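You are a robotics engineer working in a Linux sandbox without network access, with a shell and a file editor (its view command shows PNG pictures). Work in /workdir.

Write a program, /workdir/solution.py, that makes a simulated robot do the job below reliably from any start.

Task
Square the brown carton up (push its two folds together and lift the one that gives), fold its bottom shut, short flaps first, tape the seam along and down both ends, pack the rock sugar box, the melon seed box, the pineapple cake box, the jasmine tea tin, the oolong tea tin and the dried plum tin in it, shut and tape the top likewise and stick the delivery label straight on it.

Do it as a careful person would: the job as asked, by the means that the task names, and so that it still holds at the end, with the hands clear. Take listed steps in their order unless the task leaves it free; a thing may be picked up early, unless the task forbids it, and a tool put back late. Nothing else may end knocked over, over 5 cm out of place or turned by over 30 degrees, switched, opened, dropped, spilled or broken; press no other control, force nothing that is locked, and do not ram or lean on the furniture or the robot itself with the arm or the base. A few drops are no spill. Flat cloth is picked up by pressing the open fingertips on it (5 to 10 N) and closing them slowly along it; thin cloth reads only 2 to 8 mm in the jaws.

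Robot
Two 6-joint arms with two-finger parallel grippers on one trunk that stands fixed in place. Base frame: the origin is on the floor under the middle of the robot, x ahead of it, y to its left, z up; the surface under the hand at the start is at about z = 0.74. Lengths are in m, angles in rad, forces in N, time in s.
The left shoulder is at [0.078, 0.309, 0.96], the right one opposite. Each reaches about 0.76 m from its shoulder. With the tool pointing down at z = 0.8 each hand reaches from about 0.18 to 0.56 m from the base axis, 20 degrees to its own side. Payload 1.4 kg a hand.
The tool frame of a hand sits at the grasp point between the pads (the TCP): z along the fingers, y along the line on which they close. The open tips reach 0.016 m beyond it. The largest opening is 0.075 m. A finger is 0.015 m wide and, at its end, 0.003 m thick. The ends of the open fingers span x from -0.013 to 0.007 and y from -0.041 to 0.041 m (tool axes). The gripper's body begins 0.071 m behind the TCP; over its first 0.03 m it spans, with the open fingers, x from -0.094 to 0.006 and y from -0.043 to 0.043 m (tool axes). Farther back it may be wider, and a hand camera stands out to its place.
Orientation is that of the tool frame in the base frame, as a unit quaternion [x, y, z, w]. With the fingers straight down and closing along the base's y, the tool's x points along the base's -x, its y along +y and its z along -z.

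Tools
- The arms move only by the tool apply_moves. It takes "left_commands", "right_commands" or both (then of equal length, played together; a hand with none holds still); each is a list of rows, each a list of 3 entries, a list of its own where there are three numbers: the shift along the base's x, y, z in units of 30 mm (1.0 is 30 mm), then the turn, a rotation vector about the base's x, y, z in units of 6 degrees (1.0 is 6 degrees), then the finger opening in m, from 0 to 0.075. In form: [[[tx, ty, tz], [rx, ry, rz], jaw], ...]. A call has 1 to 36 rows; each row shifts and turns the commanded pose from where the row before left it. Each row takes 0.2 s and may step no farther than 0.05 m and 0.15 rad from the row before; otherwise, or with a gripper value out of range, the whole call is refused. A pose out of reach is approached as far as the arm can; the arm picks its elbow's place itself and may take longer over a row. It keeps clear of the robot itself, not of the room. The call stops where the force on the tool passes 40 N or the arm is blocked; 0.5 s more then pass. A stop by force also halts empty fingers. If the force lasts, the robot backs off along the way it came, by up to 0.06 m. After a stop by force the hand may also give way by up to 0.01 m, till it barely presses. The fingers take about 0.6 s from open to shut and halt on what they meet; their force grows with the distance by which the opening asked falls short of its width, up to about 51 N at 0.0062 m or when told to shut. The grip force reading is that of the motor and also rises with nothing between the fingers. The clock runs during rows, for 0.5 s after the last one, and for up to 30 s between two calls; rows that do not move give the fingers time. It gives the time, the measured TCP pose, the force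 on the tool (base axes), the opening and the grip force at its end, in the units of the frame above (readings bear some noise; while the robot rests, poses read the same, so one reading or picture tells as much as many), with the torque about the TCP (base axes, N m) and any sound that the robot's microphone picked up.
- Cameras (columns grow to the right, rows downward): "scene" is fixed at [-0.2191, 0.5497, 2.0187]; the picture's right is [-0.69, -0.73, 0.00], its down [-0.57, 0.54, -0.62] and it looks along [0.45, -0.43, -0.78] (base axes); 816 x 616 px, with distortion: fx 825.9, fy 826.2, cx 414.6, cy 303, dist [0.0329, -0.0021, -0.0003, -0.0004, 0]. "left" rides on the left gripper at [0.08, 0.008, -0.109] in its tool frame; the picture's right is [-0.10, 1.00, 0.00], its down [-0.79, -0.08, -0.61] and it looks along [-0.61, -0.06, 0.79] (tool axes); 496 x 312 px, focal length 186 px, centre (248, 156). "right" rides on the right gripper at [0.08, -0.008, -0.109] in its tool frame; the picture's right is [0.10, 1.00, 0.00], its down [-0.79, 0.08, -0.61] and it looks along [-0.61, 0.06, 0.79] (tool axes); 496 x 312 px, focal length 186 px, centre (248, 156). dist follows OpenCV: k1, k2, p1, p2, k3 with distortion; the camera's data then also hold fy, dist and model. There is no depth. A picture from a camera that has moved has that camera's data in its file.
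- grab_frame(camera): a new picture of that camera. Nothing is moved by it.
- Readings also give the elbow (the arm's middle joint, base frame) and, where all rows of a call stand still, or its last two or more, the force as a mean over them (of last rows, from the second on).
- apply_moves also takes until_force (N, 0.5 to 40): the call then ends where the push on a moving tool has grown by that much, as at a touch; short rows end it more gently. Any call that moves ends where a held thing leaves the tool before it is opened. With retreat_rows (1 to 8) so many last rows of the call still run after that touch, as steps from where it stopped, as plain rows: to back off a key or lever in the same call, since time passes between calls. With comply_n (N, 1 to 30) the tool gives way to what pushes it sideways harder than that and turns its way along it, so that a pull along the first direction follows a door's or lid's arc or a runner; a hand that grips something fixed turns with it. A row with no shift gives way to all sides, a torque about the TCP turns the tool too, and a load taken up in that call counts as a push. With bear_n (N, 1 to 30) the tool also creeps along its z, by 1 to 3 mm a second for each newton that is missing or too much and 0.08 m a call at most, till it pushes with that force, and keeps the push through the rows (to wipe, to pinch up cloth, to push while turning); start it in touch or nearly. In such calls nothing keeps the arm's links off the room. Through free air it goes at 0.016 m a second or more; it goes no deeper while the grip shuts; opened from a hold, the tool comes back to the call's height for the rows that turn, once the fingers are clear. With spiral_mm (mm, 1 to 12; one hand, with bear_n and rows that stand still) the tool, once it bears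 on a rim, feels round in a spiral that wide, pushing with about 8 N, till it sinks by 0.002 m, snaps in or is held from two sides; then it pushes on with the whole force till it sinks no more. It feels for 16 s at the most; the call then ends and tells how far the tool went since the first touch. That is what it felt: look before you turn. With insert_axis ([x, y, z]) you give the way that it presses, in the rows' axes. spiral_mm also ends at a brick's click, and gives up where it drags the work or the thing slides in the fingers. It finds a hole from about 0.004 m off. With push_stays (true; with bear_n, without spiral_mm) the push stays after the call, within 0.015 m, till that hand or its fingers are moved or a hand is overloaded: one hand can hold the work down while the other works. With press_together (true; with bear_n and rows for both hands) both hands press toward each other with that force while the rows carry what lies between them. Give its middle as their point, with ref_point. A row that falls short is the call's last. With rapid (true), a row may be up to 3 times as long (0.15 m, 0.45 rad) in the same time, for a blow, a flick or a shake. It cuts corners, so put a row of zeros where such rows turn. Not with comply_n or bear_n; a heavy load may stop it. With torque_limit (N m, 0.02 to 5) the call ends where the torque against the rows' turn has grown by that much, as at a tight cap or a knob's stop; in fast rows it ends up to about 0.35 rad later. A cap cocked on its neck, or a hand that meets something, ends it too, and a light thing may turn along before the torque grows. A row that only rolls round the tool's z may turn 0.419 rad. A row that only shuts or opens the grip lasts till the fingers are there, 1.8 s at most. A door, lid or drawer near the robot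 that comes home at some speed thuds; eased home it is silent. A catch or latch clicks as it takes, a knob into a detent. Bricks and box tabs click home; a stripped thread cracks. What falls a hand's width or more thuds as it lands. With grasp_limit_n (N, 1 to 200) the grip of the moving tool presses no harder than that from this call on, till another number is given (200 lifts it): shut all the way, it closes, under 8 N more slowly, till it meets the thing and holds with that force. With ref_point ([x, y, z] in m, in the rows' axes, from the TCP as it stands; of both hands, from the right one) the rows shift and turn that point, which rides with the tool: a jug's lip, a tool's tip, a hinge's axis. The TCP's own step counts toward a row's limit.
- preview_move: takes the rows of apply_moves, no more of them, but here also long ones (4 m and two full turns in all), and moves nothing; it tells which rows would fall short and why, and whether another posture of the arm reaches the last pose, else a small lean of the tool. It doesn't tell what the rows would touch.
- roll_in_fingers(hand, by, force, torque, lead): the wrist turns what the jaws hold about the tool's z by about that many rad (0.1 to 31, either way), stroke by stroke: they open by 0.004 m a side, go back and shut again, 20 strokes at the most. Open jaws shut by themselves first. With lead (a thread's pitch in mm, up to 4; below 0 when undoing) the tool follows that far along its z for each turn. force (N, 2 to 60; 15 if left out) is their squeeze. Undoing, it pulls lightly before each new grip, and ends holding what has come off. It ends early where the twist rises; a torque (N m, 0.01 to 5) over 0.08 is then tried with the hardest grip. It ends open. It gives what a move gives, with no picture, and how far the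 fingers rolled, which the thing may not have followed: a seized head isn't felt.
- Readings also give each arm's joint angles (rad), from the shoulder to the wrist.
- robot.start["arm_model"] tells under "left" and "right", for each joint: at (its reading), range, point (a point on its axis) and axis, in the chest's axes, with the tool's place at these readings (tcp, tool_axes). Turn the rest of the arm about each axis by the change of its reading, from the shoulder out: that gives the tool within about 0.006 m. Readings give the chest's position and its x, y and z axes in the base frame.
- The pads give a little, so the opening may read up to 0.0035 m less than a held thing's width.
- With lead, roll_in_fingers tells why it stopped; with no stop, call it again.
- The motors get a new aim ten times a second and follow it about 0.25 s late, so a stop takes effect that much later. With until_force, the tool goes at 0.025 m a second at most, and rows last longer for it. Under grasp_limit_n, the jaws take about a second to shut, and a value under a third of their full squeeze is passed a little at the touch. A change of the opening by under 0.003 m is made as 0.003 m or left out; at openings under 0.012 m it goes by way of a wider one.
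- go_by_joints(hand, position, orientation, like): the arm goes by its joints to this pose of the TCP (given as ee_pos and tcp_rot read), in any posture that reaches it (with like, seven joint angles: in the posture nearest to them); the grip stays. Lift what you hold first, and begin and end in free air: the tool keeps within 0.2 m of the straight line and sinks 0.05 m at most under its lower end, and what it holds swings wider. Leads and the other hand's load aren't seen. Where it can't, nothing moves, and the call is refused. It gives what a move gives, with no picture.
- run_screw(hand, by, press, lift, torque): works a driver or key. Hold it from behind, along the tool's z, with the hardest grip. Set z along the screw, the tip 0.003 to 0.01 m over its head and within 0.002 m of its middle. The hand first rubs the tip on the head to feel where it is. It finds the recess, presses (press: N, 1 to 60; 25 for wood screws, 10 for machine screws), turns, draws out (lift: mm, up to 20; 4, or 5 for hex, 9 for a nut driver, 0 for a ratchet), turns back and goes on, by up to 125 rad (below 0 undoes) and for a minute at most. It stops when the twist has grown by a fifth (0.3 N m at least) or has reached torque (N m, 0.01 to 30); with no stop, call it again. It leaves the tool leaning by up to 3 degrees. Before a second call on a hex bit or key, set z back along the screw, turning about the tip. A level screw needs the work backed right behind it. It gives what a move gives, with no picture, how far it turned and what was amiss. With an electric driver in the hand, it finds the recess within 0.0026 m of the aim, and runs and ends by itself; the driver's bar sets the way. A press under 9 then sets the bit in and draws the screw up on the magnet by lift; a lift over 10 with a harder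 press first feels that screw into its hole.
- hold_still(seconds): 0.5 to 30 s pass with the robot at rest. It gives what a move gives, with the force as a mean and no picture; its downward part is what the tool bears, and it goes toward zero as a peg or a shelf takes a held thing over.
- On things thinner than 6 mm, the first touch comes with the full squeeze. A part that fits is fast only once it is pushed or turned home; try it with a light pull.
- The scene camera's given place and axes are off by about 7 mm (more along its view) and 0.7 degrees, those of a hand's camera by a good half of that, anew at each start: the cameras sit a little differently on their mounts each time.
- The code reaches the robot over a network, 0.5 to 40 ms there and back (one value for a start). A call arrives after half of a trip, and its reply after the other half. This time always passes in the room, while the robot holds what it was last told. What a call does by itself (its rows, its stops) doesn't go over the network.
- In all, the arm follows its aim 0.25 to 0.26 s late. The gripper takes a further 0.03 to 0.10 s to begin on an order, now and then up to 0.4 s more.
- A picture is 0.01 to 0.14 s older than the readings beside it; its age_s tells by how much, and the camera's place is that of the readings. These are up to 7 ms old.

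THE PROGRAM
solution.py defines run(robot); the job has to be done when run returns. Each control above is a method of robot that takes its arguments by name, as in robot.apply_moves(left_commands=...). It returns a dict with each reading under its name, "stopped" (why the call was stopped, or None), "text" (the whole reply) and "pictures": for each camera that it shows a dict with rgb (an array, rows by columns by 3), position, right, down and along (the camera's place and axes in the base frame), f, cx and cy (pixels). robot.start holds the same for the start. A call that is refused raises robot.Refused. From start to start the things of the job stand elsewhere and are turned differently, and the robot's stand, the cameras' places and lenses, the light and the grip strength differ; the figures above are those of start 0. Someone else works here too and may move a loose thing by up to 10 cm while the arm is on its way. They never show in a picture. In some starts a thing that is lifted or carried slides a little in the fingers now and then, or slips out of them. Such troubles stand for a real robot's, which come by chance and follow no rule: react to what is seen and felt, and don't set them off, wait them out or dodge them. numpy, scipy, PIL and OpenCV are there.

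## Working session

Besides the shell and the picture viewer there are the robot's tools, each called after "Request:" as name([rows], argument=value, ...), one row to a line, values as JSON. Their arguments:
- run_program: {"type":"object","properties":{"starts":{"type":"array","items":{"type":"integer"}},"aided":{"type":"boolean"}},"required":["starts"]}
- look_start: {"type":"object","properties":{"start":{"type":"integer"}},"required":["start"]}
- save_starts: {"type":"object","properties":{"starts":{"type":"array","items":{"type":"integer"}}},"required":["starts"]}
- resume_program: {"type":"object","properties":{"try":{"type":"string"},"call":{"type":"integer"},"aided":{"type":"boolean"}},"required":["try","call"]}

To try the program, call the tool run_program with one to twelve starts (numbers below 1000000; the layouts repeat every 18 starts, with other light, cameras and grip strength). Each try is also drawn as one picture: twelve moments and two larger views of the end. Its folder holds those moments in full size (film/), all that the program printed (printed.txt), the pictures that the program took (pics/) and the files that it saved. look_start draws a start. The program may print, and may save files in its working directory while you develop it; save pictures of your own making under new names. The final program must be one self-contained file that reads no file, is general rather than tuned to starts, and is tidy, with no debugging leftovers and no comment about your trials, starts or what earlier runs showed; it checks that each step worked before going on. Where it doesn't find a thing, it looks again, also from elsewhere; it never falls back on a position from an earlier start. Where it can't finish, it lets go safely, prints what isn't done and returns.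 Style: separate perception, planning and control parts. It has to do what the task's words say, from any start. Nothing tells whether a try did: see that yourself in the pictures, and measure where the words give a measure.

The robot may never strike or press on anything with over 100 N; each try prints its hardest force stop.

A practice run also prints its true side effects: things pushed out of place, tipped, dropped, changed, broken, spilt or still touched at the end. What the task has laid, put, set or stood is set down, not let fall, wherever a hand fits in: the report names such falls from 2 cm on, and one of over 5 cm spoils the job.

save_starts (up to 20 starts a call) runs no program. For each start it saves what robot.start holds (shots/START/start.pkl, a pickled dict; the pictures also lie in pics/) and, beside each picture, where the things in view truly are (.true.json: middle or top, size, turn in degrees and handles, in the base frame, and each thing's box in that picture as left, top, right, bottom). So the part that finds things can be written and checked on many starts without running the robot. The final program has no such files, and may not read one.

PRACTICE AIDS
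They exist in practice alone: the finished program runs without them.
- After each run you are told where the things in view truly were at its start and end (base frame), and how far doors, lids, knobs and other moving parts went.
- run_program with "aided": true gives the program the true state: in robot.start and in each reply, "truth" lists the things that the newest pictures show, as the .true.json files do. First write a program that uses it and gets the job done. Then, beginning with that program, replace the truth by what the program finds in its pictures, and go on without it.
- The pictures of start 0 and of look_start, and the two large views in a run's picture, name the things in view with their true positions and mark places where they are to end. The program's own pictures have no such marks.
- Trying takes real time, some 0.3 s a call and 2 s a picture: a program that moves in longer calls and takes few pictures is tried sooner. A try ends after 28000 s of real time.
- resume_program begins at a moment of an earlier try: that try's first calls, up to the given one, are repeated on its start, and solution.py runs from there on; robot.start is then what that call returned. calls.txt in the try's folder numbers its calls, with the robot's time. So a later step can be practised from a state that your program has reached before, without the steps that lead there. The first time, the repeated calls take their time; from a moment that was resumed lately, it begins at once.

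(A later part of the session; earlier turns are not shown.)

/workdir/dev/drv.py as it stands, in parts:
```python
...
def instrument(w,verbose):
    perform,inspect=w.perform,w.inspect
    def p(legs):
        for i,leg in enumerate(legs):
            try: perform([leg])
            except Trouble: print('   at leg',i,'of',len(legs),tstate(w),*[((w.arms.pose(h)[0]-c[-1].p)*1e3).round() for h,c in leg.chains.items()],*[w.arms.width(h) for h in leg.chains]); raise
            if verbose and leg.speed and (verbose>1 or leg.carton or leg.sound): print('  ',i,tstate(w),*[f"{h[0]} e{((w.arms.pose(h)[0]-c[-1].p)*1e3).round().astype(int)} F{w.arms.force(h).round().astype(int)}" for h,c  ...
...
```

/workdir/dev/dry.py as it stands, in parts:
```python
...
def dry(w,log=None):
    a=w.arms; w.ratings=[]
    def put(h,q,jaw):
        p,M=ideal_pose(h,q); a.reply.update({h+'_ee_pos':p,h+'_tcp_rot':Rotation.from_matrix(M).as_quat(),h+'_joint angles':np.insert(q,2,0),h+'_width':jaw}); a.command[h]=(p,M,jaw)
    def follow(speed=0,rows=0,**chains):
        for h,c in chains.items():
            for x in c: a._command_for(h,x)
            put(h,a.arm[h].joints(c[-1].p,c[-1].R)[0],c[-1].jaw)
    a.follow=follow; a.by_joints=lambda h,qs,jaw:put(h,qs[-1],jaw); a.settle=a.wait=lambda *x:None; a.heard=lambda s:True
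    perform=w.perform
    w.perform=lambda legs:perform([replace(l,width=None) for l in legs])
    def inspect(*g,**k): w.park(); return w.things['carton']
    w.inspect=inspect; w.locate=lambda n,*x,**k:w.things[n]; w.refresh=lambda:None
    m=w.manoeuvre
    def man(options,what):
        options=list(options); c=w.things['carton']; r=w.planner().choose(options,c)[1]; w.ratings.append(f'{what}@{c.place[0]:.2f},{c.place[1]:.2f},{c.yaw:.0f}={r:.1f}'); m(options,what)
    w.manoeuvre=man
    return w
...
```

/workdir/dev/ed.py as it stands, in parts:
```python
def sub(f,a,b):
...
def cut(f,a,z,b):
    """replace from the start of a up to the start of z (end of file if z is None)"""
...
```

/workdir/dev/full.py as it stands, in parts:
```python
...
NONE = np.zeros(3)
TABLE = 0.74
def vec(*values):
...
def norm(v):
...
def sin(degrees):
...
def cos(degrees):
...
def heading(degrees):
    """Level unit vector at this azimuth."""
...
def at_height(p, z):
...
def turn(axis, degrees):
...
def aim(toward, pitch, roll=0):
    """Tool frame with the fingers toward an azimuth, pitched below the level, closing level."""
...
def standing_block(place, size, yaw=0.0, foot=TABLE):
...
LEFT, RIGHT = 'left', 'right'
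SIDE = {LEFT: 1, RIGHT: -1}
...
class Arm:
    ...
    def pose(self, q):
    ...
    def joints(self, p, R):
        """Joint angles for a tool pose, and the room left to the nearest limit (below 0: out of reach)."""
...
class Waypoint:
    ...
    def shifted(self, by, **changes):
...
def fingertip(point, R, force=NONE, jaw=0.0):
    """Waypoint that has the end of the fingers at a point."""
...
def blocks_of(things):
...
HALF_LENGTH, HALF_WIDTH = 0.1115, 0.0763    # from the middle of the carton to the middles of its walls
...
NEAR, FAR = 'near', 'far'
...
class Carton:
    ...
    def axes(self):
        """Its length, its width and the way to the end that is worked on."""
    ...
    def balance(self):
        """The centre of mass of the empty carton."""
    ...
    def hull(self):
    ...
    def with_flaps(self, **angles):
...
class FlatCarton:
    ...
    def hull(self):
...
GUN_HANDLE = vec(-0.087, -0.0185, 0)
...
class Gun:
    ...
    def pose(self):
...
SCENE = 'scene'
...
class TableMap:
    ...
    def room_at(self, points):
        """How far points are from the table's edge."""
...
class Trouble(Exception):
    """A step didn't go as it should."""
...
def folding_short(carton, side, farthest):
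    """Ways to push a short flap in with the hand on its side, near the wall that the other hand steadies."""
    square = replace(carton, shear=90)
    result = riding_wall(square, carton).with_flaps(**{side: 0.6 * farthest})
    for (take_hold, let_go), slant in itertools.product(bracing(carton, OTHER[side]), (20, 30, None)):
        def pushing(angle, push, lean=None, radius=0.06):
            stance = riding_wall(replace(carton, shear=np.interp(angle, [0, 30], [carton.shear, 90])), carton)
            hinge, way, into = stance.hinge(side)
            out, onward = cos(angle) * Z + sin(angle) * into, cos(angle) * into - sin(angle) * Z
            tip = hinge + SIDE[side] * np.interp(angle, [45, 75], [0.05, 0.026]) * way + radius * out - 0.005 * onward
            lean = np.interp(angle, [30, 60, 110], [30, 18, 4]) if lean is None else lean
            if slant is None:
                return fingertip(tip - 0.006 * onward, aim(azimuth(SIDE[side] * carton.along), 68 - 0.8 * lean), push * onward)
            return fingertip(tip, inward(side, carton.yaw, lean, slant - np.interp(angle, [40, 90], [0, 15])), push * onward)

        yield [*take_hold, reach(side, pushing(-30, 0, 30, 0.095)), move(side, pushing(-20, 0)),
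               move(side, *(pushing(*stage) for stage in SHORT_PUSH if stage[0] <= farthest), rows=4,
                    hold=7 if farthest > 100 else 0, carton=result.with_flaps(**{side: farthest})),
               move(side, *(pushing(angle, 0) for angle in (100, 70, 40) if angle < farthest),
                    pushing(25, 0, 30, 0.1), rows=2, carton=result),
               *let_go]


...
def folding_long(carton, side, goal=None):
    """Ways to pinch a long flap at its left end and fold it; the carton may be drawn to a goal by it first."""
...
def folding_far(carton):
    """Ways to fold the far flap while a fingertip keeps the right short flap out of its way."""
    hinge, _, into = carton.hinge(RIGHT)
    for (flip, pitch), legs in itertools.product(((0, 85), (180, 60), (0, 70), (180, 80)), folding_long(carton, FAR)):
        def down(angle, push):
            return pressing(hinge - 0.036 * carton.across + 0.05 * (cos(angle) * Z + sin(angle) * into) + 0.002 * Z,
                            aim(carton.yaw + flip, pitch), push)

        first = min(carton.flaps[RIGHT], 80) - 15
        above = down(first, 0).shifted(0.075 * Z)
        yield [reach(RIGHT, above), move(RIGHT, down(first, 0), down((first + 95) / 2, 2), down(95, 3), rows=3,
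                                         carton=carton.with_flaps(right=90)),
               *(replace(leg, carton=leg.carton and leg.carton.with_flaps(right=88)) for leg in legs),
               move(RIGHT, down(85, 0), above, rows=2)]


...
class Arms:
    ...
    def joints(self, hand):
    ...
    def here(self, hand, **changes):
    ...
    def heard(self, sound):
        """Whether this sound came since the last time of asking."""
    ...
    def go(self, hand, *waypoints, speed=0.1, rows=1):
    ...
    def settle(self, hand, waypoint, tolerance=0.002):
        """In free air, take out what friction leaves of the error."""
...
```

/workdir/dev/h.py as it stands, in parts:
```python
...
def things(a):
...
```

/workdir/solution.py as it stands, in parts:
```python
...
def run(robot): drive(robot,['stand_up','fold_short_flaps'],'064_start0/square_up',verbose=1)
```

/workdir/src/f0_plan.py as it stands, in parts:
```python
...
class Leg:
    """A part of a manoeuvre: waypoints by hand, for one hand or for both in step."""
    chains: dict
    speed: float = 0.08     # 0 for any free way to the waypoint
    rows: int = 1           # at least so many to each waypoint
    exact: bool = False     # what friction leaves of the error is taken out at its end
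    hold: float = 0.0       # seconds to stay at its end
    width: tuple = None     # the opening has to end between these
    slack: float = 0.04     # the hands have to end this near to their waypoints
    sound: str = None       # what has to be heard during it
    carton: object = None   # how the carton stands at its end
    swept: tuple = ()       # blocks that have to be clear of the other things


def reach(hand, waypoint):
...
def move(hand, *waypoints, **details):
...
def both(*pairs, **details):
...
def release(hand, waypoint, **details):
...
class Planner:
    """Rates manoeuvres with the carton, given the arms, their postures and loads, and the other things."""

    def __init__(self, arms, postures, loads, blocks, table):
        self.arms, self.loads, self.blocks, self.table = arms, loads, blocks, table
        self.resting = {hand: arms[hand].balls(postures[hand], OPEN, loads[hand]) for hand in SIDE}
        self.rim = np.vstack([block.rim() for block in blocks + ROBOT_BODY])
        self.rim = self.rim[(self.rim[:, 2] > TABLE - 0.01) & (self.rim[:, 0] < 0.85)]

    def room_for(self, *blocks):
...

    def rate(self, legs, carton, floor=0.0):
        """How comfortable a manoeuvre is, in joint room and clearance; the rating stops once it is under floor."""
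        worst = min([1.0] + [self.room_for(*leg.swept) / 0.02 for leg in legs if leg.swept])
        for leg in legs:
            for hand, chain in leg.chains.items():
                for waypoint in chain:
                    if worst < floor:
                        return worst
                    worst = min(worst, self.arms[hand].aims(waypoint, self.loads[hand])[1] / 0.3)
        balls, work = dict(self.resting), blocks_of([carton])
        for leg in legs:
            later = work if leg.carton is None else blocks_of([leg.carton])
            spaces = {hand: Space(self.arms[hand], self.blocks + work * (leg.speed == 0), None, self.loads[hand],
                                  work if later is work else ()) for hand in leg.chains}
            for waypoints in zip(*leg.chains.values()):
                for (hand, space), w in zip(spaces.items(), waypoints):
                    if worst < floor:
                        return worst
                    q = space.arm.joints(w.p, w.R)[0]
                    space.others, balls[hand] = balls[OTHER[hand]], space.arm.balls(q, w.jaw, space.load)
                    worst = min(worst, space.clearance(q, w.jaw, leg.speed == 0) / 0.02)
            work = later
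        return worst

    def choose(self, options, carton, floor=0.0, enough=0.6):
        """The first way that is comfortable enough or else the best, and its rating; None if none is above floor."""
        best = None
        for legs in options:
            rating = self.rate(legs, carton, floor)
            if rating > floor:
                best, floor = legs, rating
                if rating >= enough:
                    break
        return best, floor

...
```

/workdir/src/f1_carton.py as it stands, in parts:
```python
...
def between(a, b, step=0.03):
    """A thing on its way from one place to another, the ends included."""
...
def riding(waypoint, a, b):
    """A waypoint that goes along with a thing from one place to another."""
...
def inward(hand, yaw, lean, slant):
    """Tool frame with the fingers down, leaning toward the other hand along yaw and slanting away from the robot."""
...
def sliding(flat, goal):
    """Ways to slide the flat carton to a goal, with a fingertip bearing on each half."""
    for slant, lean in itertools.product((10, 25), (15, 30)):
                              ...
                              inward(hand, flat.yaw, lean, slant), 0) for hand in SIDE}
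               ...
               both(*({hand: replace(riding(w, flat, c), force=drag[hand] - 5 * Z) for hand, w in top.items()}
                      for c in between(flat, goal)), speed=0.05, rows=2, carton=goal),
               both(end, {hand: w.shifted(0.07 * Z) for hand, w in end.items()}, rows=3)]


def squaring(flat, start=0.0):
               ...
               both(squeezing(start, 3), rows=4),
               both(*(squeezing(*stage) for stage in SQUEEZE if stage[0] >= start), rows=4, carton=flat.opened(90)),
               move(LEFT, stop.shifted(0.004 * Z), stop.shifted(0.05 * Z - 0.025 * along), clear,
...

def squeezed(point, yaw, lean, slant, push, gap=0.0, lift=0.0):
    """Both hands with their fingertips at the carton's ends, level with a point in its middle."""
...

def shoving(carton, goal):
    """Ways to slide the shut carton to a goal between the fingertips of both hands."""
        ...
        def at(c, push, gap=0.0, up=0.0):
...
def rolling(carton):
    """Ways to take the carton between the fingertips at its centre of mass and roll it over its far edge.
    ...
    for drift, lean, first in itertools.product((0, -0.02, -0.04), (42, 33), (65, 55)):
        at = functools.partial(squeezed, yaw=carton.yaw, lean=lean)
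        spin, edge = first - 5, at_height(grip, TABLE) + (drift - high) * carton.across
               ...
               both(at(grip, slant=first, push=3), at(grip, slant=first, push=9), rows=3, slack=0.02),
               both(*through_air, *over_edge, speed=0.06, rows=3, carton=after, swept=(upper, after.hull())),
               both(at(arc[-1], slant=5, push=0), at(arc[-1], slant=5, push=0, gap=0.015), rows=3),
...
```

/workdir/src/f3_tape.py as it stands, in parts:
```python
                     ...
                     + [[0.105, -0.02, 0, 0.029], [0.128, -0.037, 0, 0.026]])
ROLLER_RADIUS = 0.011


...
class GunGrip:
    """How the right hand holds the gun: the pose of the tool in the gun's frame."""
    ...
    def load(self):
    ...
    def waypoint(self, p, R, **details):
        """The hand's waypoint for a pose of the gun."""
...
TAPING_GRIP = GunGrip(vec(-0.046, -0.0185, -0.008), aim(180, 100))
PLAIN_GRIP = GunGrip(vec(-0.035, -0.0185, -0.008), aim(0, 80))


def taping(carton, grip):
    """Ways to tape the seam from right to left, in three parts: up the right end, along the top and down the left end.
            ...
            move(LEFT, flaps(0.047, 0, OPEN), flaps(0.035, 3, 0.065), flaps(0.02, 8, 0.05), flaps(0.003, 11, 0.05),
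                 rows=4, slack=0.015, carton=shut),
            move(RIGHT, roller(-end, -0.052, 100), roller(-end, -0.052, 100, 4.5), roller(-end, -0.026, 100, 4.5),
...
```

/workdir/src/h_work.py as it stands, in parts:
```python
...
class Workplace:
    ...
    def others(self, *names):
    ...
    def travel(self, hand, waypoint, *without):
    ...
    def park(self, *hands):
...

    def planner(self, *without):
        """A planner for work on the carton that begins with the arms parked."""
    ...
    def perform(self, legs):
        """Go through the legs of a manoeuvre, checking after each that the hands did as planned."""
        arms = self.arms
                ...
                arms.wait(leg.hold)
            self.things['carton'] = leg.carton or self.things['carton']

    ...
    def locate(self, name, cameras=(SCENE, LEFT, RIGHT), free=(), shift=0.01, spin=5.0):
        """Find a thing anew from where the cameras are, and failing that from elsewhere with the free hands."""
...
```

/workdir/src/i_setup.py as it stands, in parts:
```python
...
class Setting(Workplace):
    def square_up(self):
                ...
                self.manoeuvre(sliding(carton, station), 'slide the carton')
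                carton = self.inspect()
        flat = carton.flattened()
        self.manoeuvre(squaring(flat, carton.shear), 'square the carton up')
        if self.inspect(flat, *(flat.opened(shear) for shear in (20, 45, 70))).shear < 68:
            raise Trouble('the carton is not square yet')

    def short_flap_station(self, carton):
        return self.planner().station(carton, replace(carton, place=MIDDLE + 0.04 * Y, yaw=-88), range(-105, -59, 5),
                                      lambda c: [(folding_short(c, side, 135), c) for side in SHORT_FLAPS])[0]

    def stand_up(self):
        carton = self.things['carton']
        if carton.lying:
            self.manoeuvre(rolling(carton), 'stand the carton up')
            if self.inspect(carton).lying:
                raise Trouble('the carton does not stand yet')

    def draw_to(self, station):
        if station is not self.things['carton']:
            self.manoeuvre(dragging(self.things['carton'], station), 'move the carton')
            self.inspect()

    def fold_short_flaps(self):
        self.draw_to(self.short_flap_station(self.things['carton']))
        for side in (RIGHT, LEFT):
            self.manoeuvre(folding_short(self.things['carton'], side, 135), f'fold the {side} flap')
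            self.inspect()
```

```bash
cd /workdir/dev
sed -i 's/carton=goal/after=goal/g; s/carton=flat\./after=flat./g; s/carton=after/after=after/g; s/carton=result/after=result/g; s/carton=shut/after=shut/; s/carton=carton\.with/after=carton.with/; s/carton=leg\.carton and leg\.carton\./after=leg.after and leg.after./' ../src/f*.py; sed -i 's/leg\.carton/leg.after/g' ../src/f0_plan.py h.py drv.py
python3 - <<'E'
from ed import *
sub('f0_plan.py',"    carton: object = None   # how the carton stands at its end","    after: object = None    # how the thing that is worked on stands at its end")
sub('f0_plan.py','"""Rates manoeuvres with the carton, given','"""Rates manoeuvres with a thing, given')
sub('f0_plan.py','def rate(self, legs, carton, floor','def rate(self, legs, thing, floor')
sub('f0_plan.py','dict(self.resting), blocks_of([carton])','dict(self.resting), blocks_of([thing])')
sub('f0_plan.py','def choose(self, options, carton, floor','def choose(self, options, thing, floor')
sub('f0_plan.py','self.rate(legs, carton, floor)','self.rate(legs, thing, floor)')
cut('h_work.py','    def planner(self','        """Go through','''    def planner(self, name='carton', *without):
        """A planner for work on the named thing that begins with the arms parked."""
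        return Planner(self.arms.arm, self.parked, self.arms.load,
                       blocks_of(self.others(name, *without)) + self.fixtures, self.table)

    def perform(self, legs, name='carton'):
''')
cut('h_work.py',"            self.things['carton'] = leg.carton",'    def inspect','''            if leg.after:
                self.things[name] = leg.after

    def manoeuvre(self, options, what, name='carton'):
        legs, _ = self.planner(name).choose(options, self.things[name])
        if legs is None:
            raise Trouble(f'no way to {what}')
        self.perform(legs, name)

''')
cut('f1_carton.py','def squeezed(','def shoving(','''def squeezed(point, yaw, lean, slant, push, gap=0.0, lift=0.0, skew=NONE):
    """Both hands with their fingertips at the carton's ends, level with a point in its middle but for a skew."""
    return {hand: fingertip(point - SIDE[hand] * ((HALF_LENGTH + 0.005 + gap) * heading(yaw) + skew),
                            inward(hand, yaw, lean, slant), SIDE[hand] * push * heading(yaw) + lift * Z) for hand in SIDE}


''')
cut('f1_carton.py','''        at = functools.partial(squeezed''',None,'''        def at(point, turned, push, gap=0.0, lift=0.0):
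            """An untaped carton tends to fold up again; a skewed grip holds it square."""
            skew = (0 if after.taped else 0.007) * (cos(turned) * Z + sin(turned) * carton.across)
            return squeezed(point, carton.yaw, lean, max(5, first - turned), push, gap, lift, skew)

        spin, edge = first - 5, at_height(grip, TABLE) + (drift - high) * carton.across
        arc = {turned: edge + radius * (cos(start - turned) * carton.across + sin(start - turned) * Z)
               for turned in (spin, (spin + 90) / 2, 90)}
        after = replace(after, place=at_height(after.place + arc[90] - after.balance(), TABLE))
        through_air = [at(at_height(grip + (arc[spin] - grip) * t, TABLE + radius * sin(start - spin * t) + 0.008),
                          spin * t, 9, lift=0.7) for t in np.linspace(0.2, 1, 5)]
        over_edge = [at(arc[turned], turned, 9, lift=-bear) for turned in (*arc, 90)]
        upper = standing_block(grip + drift / 2 * carton.across, (0.23, 2 * radius, 0.2), carton.yaw, TABLE + 0.09)
        yield [*(reach(hand, at(grip + 0.07 * Z, 15, 0, 0.035)[hand]) for hand in SIDE),
               both(at(grip, 0, 0, 0.012), exact=True),
               both(at(grip, 0, 3), at(grip, 0, 9), rows=3, slack=0.012),
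               both(*through_air, *over_edge, speed=0.06, rows=3, after=after, swept=(upper, after.hull())),
               both(at(arc[90], 90, 0), at(arc[90], 90, 0, 0.015), rows=3),
               both(at(arc[90] + 0.07 * Z, first - 25, 0, 0.04))]


''')
cut('f3_tape.py','PLAIN_GRIP =','def taping','''

def taking_gun(gun):
    """Ways to grip the gun for taping; the jaws may turn it a little as they shut."""
    for spin in (0, 6, 12):
        grasp = TAPING_GRIP.waypoint(*gun.pose(), jaw=0.06)
        after = replace(gun, yaw=gun.yaw + spin, place=at_height(grasp.p + turn(Z, spin) @ (gun.place - grasp.p), TABLE))
        grasp = riding(grasp, gun, after)
        yield [reach(RIGHT, grasp.shifted(0.085 * Z)), move(RIGHT, grasp.shifted(0.012 * Z), exact=True),
               move(RIGHT, grasp, speed=0.03, exact=True),
               move(RIGHT, replace(grasp, jaw=0), rows=5, width=HANDLE_WIDTH, after=after)]


def nudging_gun(gun, goal):
    """Ways to slide the gun over the table by its handle."""
    way = between(gun, goal)
    for pitch, hold in ((60, -0.058), (46, -0.055), (75, -0.085)):
        grasp = GunGrip(vec(hold, GUN_HANDLE[1], 0), aim(0, pitch)).waypoint(*gun.pose(), jaw=0.05)
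        end = riding(grasp, gun, goal)
        yield [reach(RIGHT, grasp.shifted(0.08 * Z)), move(RIGHT, grasp, exact=True),
               move(RIGHT, replace(grasp, jaw=0), rows=4, width=HANDLE_WIDTH),
               move(RIGHT, *(replace(riding(grasp, gun, g), jaw=0, force=Z) for g in way), speed=0.05, rows=2, exact=True,
                    after=goal, swept=blocks_of(way[1:])),
               release(RIGHT, end), move(RIGHT, end.shifted(0.08 * Z))]


def gun_staging(planner, gun):
    """The nearest place of the gun in which it can be gripped for taping."""
    places = [replace(gun, place=gun.place + vec(x, y, 0), yaw=gun.yaw + spin) for spin in range(0, 91, 10)
              for x in np.arange(-0.12, 0.07, 0.03) for y in np.arange(-0.06, 0.1, 0.03)]
    places.sort(key=lambda place: norm(place.place - gun.place) + 0.002 * (place.yaw - gun.yaw))
    for enough in (0.4, 0.15):
        for place in places:
            if planner.choose(taking_gun(place), place, enough)[0] and (place is places[0] or (
                    planner.table.room_at(place.place)[0] > 0.06 and planner.choose(nudging_gun(gun, place), gun, enough)[0])):
                return gun if place is places[0] else place
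    raise Trouble('no way to take the tape gun')


''')
sub('f3_tape.py','ROLLER_RADIUS = 0.011\n','ROLLER_RADIUS, HANDLE_WIDTH = 0.011, (0.015, 0.026)\n')
sub('i_setup.py','''            self.inspect()


''','''            self.inspect()

    def taping_station(self, carton):
        planner = self.planner('carton', 'gun')
        planner.loads = {LEFT: None, RIGHT: TAPING_GRIP.load()}
        ready = carton.with_flaps(left=88, right=88, near=45, far=45)
        station, _ = planner.station(ready, replace(carton, place=vec(0.44, -0.14, TABLE), yaw=-56), range(-68, -39, 4),
                                     lambda c: [(taping(c, TAPING_GRIP), c)], 0.4)
        return replace(carton, place=station.place, yaw=station.yaw)

    def fold_long_flaps(self):
        carton = self.things['carton']
        goal = self.taping_station(carton)
        station, _ = self.planner().station(goal, goal, range(-90, -29, 6), lambda c: [(folding_far(c), c)], 0.3)
        self.draw_to(station)
        self.manoeuvre(folding_far(self.things['carton']), 'fold the far flap')
        carton = self.inspect()
        self.manoeuvre(folding_long(carton, NEAR, replace(carton, place=goal.place, yaw=goal.yaw)), 'fold the near flap')
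        self.inspect()

    def take_gun(self):
        arms, gun = self.arms, self.things['gun']
        staging = gun_staging(self.planner('gun'), gun)
        if staging is not gun:
            self.manoeuvre(nudging_gun(gun, staging), 'turn the tape gun', 'gun')
            self.locate('gun', (RIGHT, SCENE))
        self.manoeuvre(taking_gun(self.things['gun']), 'take the tape gun', 'gun')
        self.gun_rest = self.locate('gun', (RIGHT, SCENE), shift=0.005, spin=3)
        (p, R), (at, axes) = arms.pose(RIGHT), self.gun_rest.pose()
        self.gun_grip = GunGrip((p - at) @ axes, axes.T @ R)
        arms.load[RIGHT] = self.gun_grip.load()
        del self.things['gun']
        arms.go(RIGHT, arms.here(RIGHT).shifted(0.01 * Z), arms.here(RIGHT).shifted(0.06 * Z), rows=4)

    def tape(self):
        self.manoeuvre(taping(self.things['carton'], self.gun_grip), 'tape the seam')
        if not self.arms.heard('snap'):
            raise Trouble('the tape is not cut')

    def put_gun_down(self):
        arms, down = self.arms, self.gun_grip.waypoint(*self.gun_rest.pose())
        self.park(LEFT)
        self.travel(RIGHT, down.shifted(0.06 * Z))
        arms.go(RIGHT, down.shifted(0.012 * Z), rows=4)
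        arms.settle(RIGHT, down.shifted(0.012 * Z), 0.003)
        arms.go(RIGHT, down.shifted(0.002 * Z), rows=4)
        arms.load[RIGHT] = None
        arms.go(RIGHT, down, rows=4)
        arms.grip(RIGHT, 0.05)
        arms.go(RIGHT, down.shifted(0.085 * Z, jaw=0.05))
        self.things['gun'] = self.gun_rest
        self.locate('gun', (RIGHT, SCENE))


''')
sub('/workdir/dev/drv.py','''    def p(legs):''','''    def p(legs,name='carton'):''')
sub('/workdir/dev/drv.py','perform([leg])','perform([leg],name)')
sub('/workdir/dev/dry.py','lambda legs:perform([replace(l,width=None) for l in legs])',"lambda legs,*n:perform([replace(l,width=None) for l in legs],*n)")
cut('/workdir/dev/dry.py','    def man(','    w.manoeuvre=man','''    def man(options,what,name='carton'):
        options=list(options); c=w.things[name]; r=w.planner(name).choose(options,c)[1]; w.ratings.append(f'{what}@{c.place[0]:.2f},{c.place[1]:.2f},{c.yaw:.0f}={r:.1f}'.replace('the ','').replace('0.','.')); m(options,what,name)
    def grip(h,jaw,limit=None): put(h,a.joints(h),jaw); return jaw
    a.grip=grip
''')
E
./go.sh "['stand_up','fold_short_flaps','fold_long_flaps','take_gun','tape','put_gun_down'],'064_start0/square_up',verbose=1"; python3 dry.py 064_start0/square_up stand_up fold_short_flaps fold_long_flaps take_gun tape put_gun_down
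```

```text
064_start0/square_up stand carton up@.39,-.14,-87=.8; fold right flap@.39,-.14,-87=.9; fold left flap@.39,-.15,-87=1.0; move carton@.39,-.15,-87=1.0; fold far flap@.42,-.16,-52=.3; fold near flap@.42,-.16,-52=1.0; take tape gun@.43,-.60,5=.5; tape seam@.42,-.16,-52=.4 cpu 5
```

```bash
cd /workdir; ls; ls src dev; wc -l src/*; cat solution.py
```

```text
dev
pics
runs
shots
solution.py
src
start0
v
dev:
__pycache__
build.py
cal.py
cal2.py
cal3.py
drv.py
dry.py
ed.py
full.py
go.sh
h.py
k0.py
k1.py
lay.py
layouts.py
lib.py
mont.py
off.py
t1.py
t2.py
t3.py
t4.py
t5.py
t6.py
t7.py
t8.py
t9.py
viz.py

src:
a_geometry.py
b_arm.py
c_things.py
d_vision.py
d_wfind.py
e_travel.py
f0_plan.py
f1_carton.py
f2_flaps.py
f3_tape.py
f5_goods.py
g_control.py
h_work.py
i_setup.py
j_pack.py
   124 src/a_geometry.py
   185 src/b_arm.py
   246 src/c_things.py
   288 src/d_vision.py
   270 src/d_wfind.py
   177 src/e_travel.py
   117 src/f0_plan.py
   152 src/f1_carton.py
    94 src/f2_flaps.py
   117 src/f3_tape.py
   120 src/f5_goods.py
   195 src/g_control.py
   176 src/h_work.py
    95 src/i_setup.py
    70 src/j_pack.py
  2426 total
import sys; sys.path.insert(0,'/workdir/dev')
from drv import *

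def run(robot): drive(robot,['stand_up','fold_short_flaps','fold_long_flaps','take_gun','tape','put_gun_down'],'064_start0/square_up',verbose=1)
```

Request:
resume_program(try="064_start0", call=63, aided=true)

```text
start 0: the program ran to its end; ended at 390 s after 83 calls; force stops 0; side effects: tea carton front bottom is still touched; tea carton back bottom is still touched; picture: runs/067_start0/film.png
truly, at the start (base frame, m): brown carton middle [0.411, -0.158, 0.742], turned -86.0 degrees; rock sugar box middle [0.603, 0.145, 0.758], turned 8.0 degrees; brown carton inside top [0.366, -0.162, 0.818], turned -86.0 degrees; melon seed box middle [0.45, 0.15, 0.759], turned 157.0 degrees; pineapple cake box middle [0.66, -0.007, 0.755], turned -118.0 degrees; jasmine tea tin middle [0.34, 0.171, 0.76], turned -101.0 degrees; oolong tea tin middle [0.47, 0.046, 0.76], turned 104.0 degrees; dried plum tin middle [0.544, 0.015, 0.757], turned -81.0 degrees; delivery label middle [0.629, -0.14, 0.815], turned -90.0 degrees; brown carton front bottom flap middle [0.322, -0.165, 0.742], turned to 0.0 degrees (shut 90.0, open 0.0); brown carton left bottom flap middle [0.324, -0.13, 0.748], turned to 0.0 degrees (shut 90.0, open 0.0); brown carton back bottom flap middle [0.333, -0.314, 0.751], turned to 0.0 degrees (shut 90.0, open 0.0); brown carton left wall middle [0.408, -0.123, 0.748], turned to 2.0 degrees (shut 90.0, open 0.0); brown carton back wall middle [0.422, -0.308, 0.751], turned to 178.0 degrees (shut 90.0, open 0.0); brown carton front top flap middle [0.5, -0.152, 0.742], turned to 0.0 degrees (shut 90.0, open 0.0); brown carton left top flap middle [0.493, -0.117, 0.748], turned to 0.0 degrees (shut 90.0, open 0.0)
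truly, at the end (base frame, m): brown carton middle [0.392, -0.22, 0.92], turned -49.0 degrees; rock sugar box middle [0.603, 0.145, 0.758], turned 8.0 degrees; brown carton inside top [0.455, -0.161, 0.941], turned -49.0 degrees; melon seed box middle [0.45, 0.15, 0.759], turned 157.0 degrees; pineapple cake box middle [0.66, -0.007, 0.755], turned -118.0 degrees; jasmine tea tin middle [0.34, 0.171, 0.76], turned -101.0 degrees; oolong tea tin middle [0.47, 0.046, 0.76], turned 104.0 degrees; dried plum tin middle [0.544, 0.015, 0.757], turned -81.0 degrees; delivery label middle [0.629, -0.14, 0.815], turned -90.0 degrees; brown carton left bottom flap middle [0.408, -0.105, 0.93], turned to 90.1 degrees (shut 90.0, open 0.0); brown carton front bottom flap middle [0.422, -0.18, 0.983], turned to 49.6 degrees (shut 90.0, open 0.0); brown carton left wall middle [0.378, -0.091, 0.879], turned to 90.1 degrees (shut 90.0, open 0.0); brown carton back bottom flap middle [0.499, -0.118, 0.96], turned to 38.6 degrees (shut 90.0, open 0.0); brown carton back wall middle [0.508, -0.129, 0.877], turned to 89.8 degrees (shut 90.0, open 0.0); brown carton right bottom flap middle [0.502, -0.215, 0.957], turned to 87.1 degrees (shut 90.0, open 0.0); brown carton left top flap middle [0.369, -0.117, 0.799], turned to 0.0 degrees (shut 90.0, open 0.0)
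truly, parts that move: brown carton front bottom flap turns from 90 (shut) to 0 (open) degrees: 0 at the start, -20.5 to 49.6 on the way, 49.6 at the end; brown carton left bottom flap turns from 90 (shut) to 0 (open) degrees: 0 at the start, 0 to 150.2 on the way, 90.1 at the end; brown carton back bottom flap turns from 90 (shut) to 0 (open) degrees: 0 at the start, 0 to 69.3 on the way, 38.6 at the end; brown carton left wall turns from 90 (shut) to 0 (open) degrees: 2 at the start, 2 to 92.5 on the way, 90.1 at the end; brown carton back wall turns from 90 (shut) to 0 (open) degrees: 178 at the start, 87.5 to 178 on the way, 89.8 at the end; brown carton front top flap turns from 90 (shut) to 0 (open) degrees: 0 at the start, -0.9 to 1.1 on the way, 1.1 at the end; brown carton left top flap turns from 90 (shut) to 0 (open) degrees: 0 at the start, 0 to 0 on the way, 0 at the end; brown carton right bottom flap turns from 90 (shut) to 0 (open) degrees: -0 at the start, -0 to 137.1 on the way, 87.1 at the end
   4 [ 308 -147  867] y-86 t90 sh90 B -0 -0 0 0 T 0 -0 0 0 l e[-1 -5 -1] F[ 1 -7  0] r e[-1  4  0] F[0 7 0]
   saw [ 306 -148  866] y-86 sh90 -2 -1 1 -2 | true [ 309 -147  866] y-86 t90 sh90 B -0 -0 0 0 T 0 -0 0 1
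stand_up call 77 cpu 1 [ 309 -147  866] y-86 t90 sh90 B -0 -0 0 0 T 0 -0 0 1
   6 [ 310 -146  866] y-86 t90 sh86 B -0 137 -0 0 T 0 -0 0 1 r e[-8 -9 -3] F[ 1 -2 -2]
   7 [ 309 -146  866] y-86 t90 sh87 B -0 92 -0 0 T 0 -0 0 1 r e[ 1  1 -3] F[0 0 0]
   saw [ 307 -148  866] y-86 sh87 -2 81 -1 -1 | true [ 309 -146  866] y-86 t90 sh87 B -0 82 -0 0 T 0 -0 -1 1
   6 [ 309 -146  866] y-86 t90 sh88 B 150 82 -0 0 T 0 -0 -0 1 l e[ -8  14 -10] F[ 0  3 -3]
   7 [ 308 -146  866] y-86 t90 sh88 B 90 82 -0 0 T 0 -0 -0 1 l e[ 1 -1 -6] F[1 0 1]
   saw [ 306 -149  866] y-86 sh88 87 79 0 -2 | true [ 309 -146  866] y-86 t90 sh88 B 90 82 -0 0 T 0 -0 -0 1
fold_short_flaps call 113 cpu 2 [ 309 -146  866] y-86 t90 sh88 B 90 82 -0 0 T 0 -0 -0 1
   3 [ 358 -201  867] y-52 t90 sh87 B 90 82 -1 0 T 0 -0 0 1 l e[1 6 2] F[ 0 -2  1]
   saw [ 357 -201  866] y-52 sh88 88 81 2 -1 | true [ 358 -201  866] y-52 t90 sh87 B 90 82 -1 0 T 0 -0 0 1
   1 [ 358 -202  866] y-52 t90 sh87 B 90 94 -1 0 T 0 -0 0 1 r e[-2 -2 -4] F[0 0 0]
   5 [ 358 -202  866] y-52 t90 sh87 B 90 94 -1 0 T 0 -0 0 1 l e[ 0 -1  0] F[ 1 -1  0]
   6 [ 358 -204  866] y-53 t88 sh88 B 90 96 -20 69 T 0 -0 0 1 l e[ 0 -4  5] F[  2  -3 -13]
   7 [ 357 -206  866] y-52 t90 sh88 B 90 95 -8 46 T 0 -0 0 1 l e[ 0 -2  0] F[0 0 0]
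   saw [ 357 -207  866] y-52 sh89 89 86 -8 39 | true [ 357 -206  866] y-52 t90 sh88 B 90 88 -8 38 T 0 -0 1 1
   3 [ 357 -211  866] y-52 t90 sh88 B 90 88 -8 38 T 0 -0 1 1 l e[-1  1 -2] F[ 0 -1  0]
   at leg 4 of 8 [ 392 -220  920] y-49 t106 sh90 B 90 87 50 39 T 0 -0 1 1 [24.  2. 36.] 0.0027
TROUBLE the left hand is not where it should be | perform:2143 < manoeuvre:2157 < fold_long_flaps:2320 < attempt:2220 call 146
```

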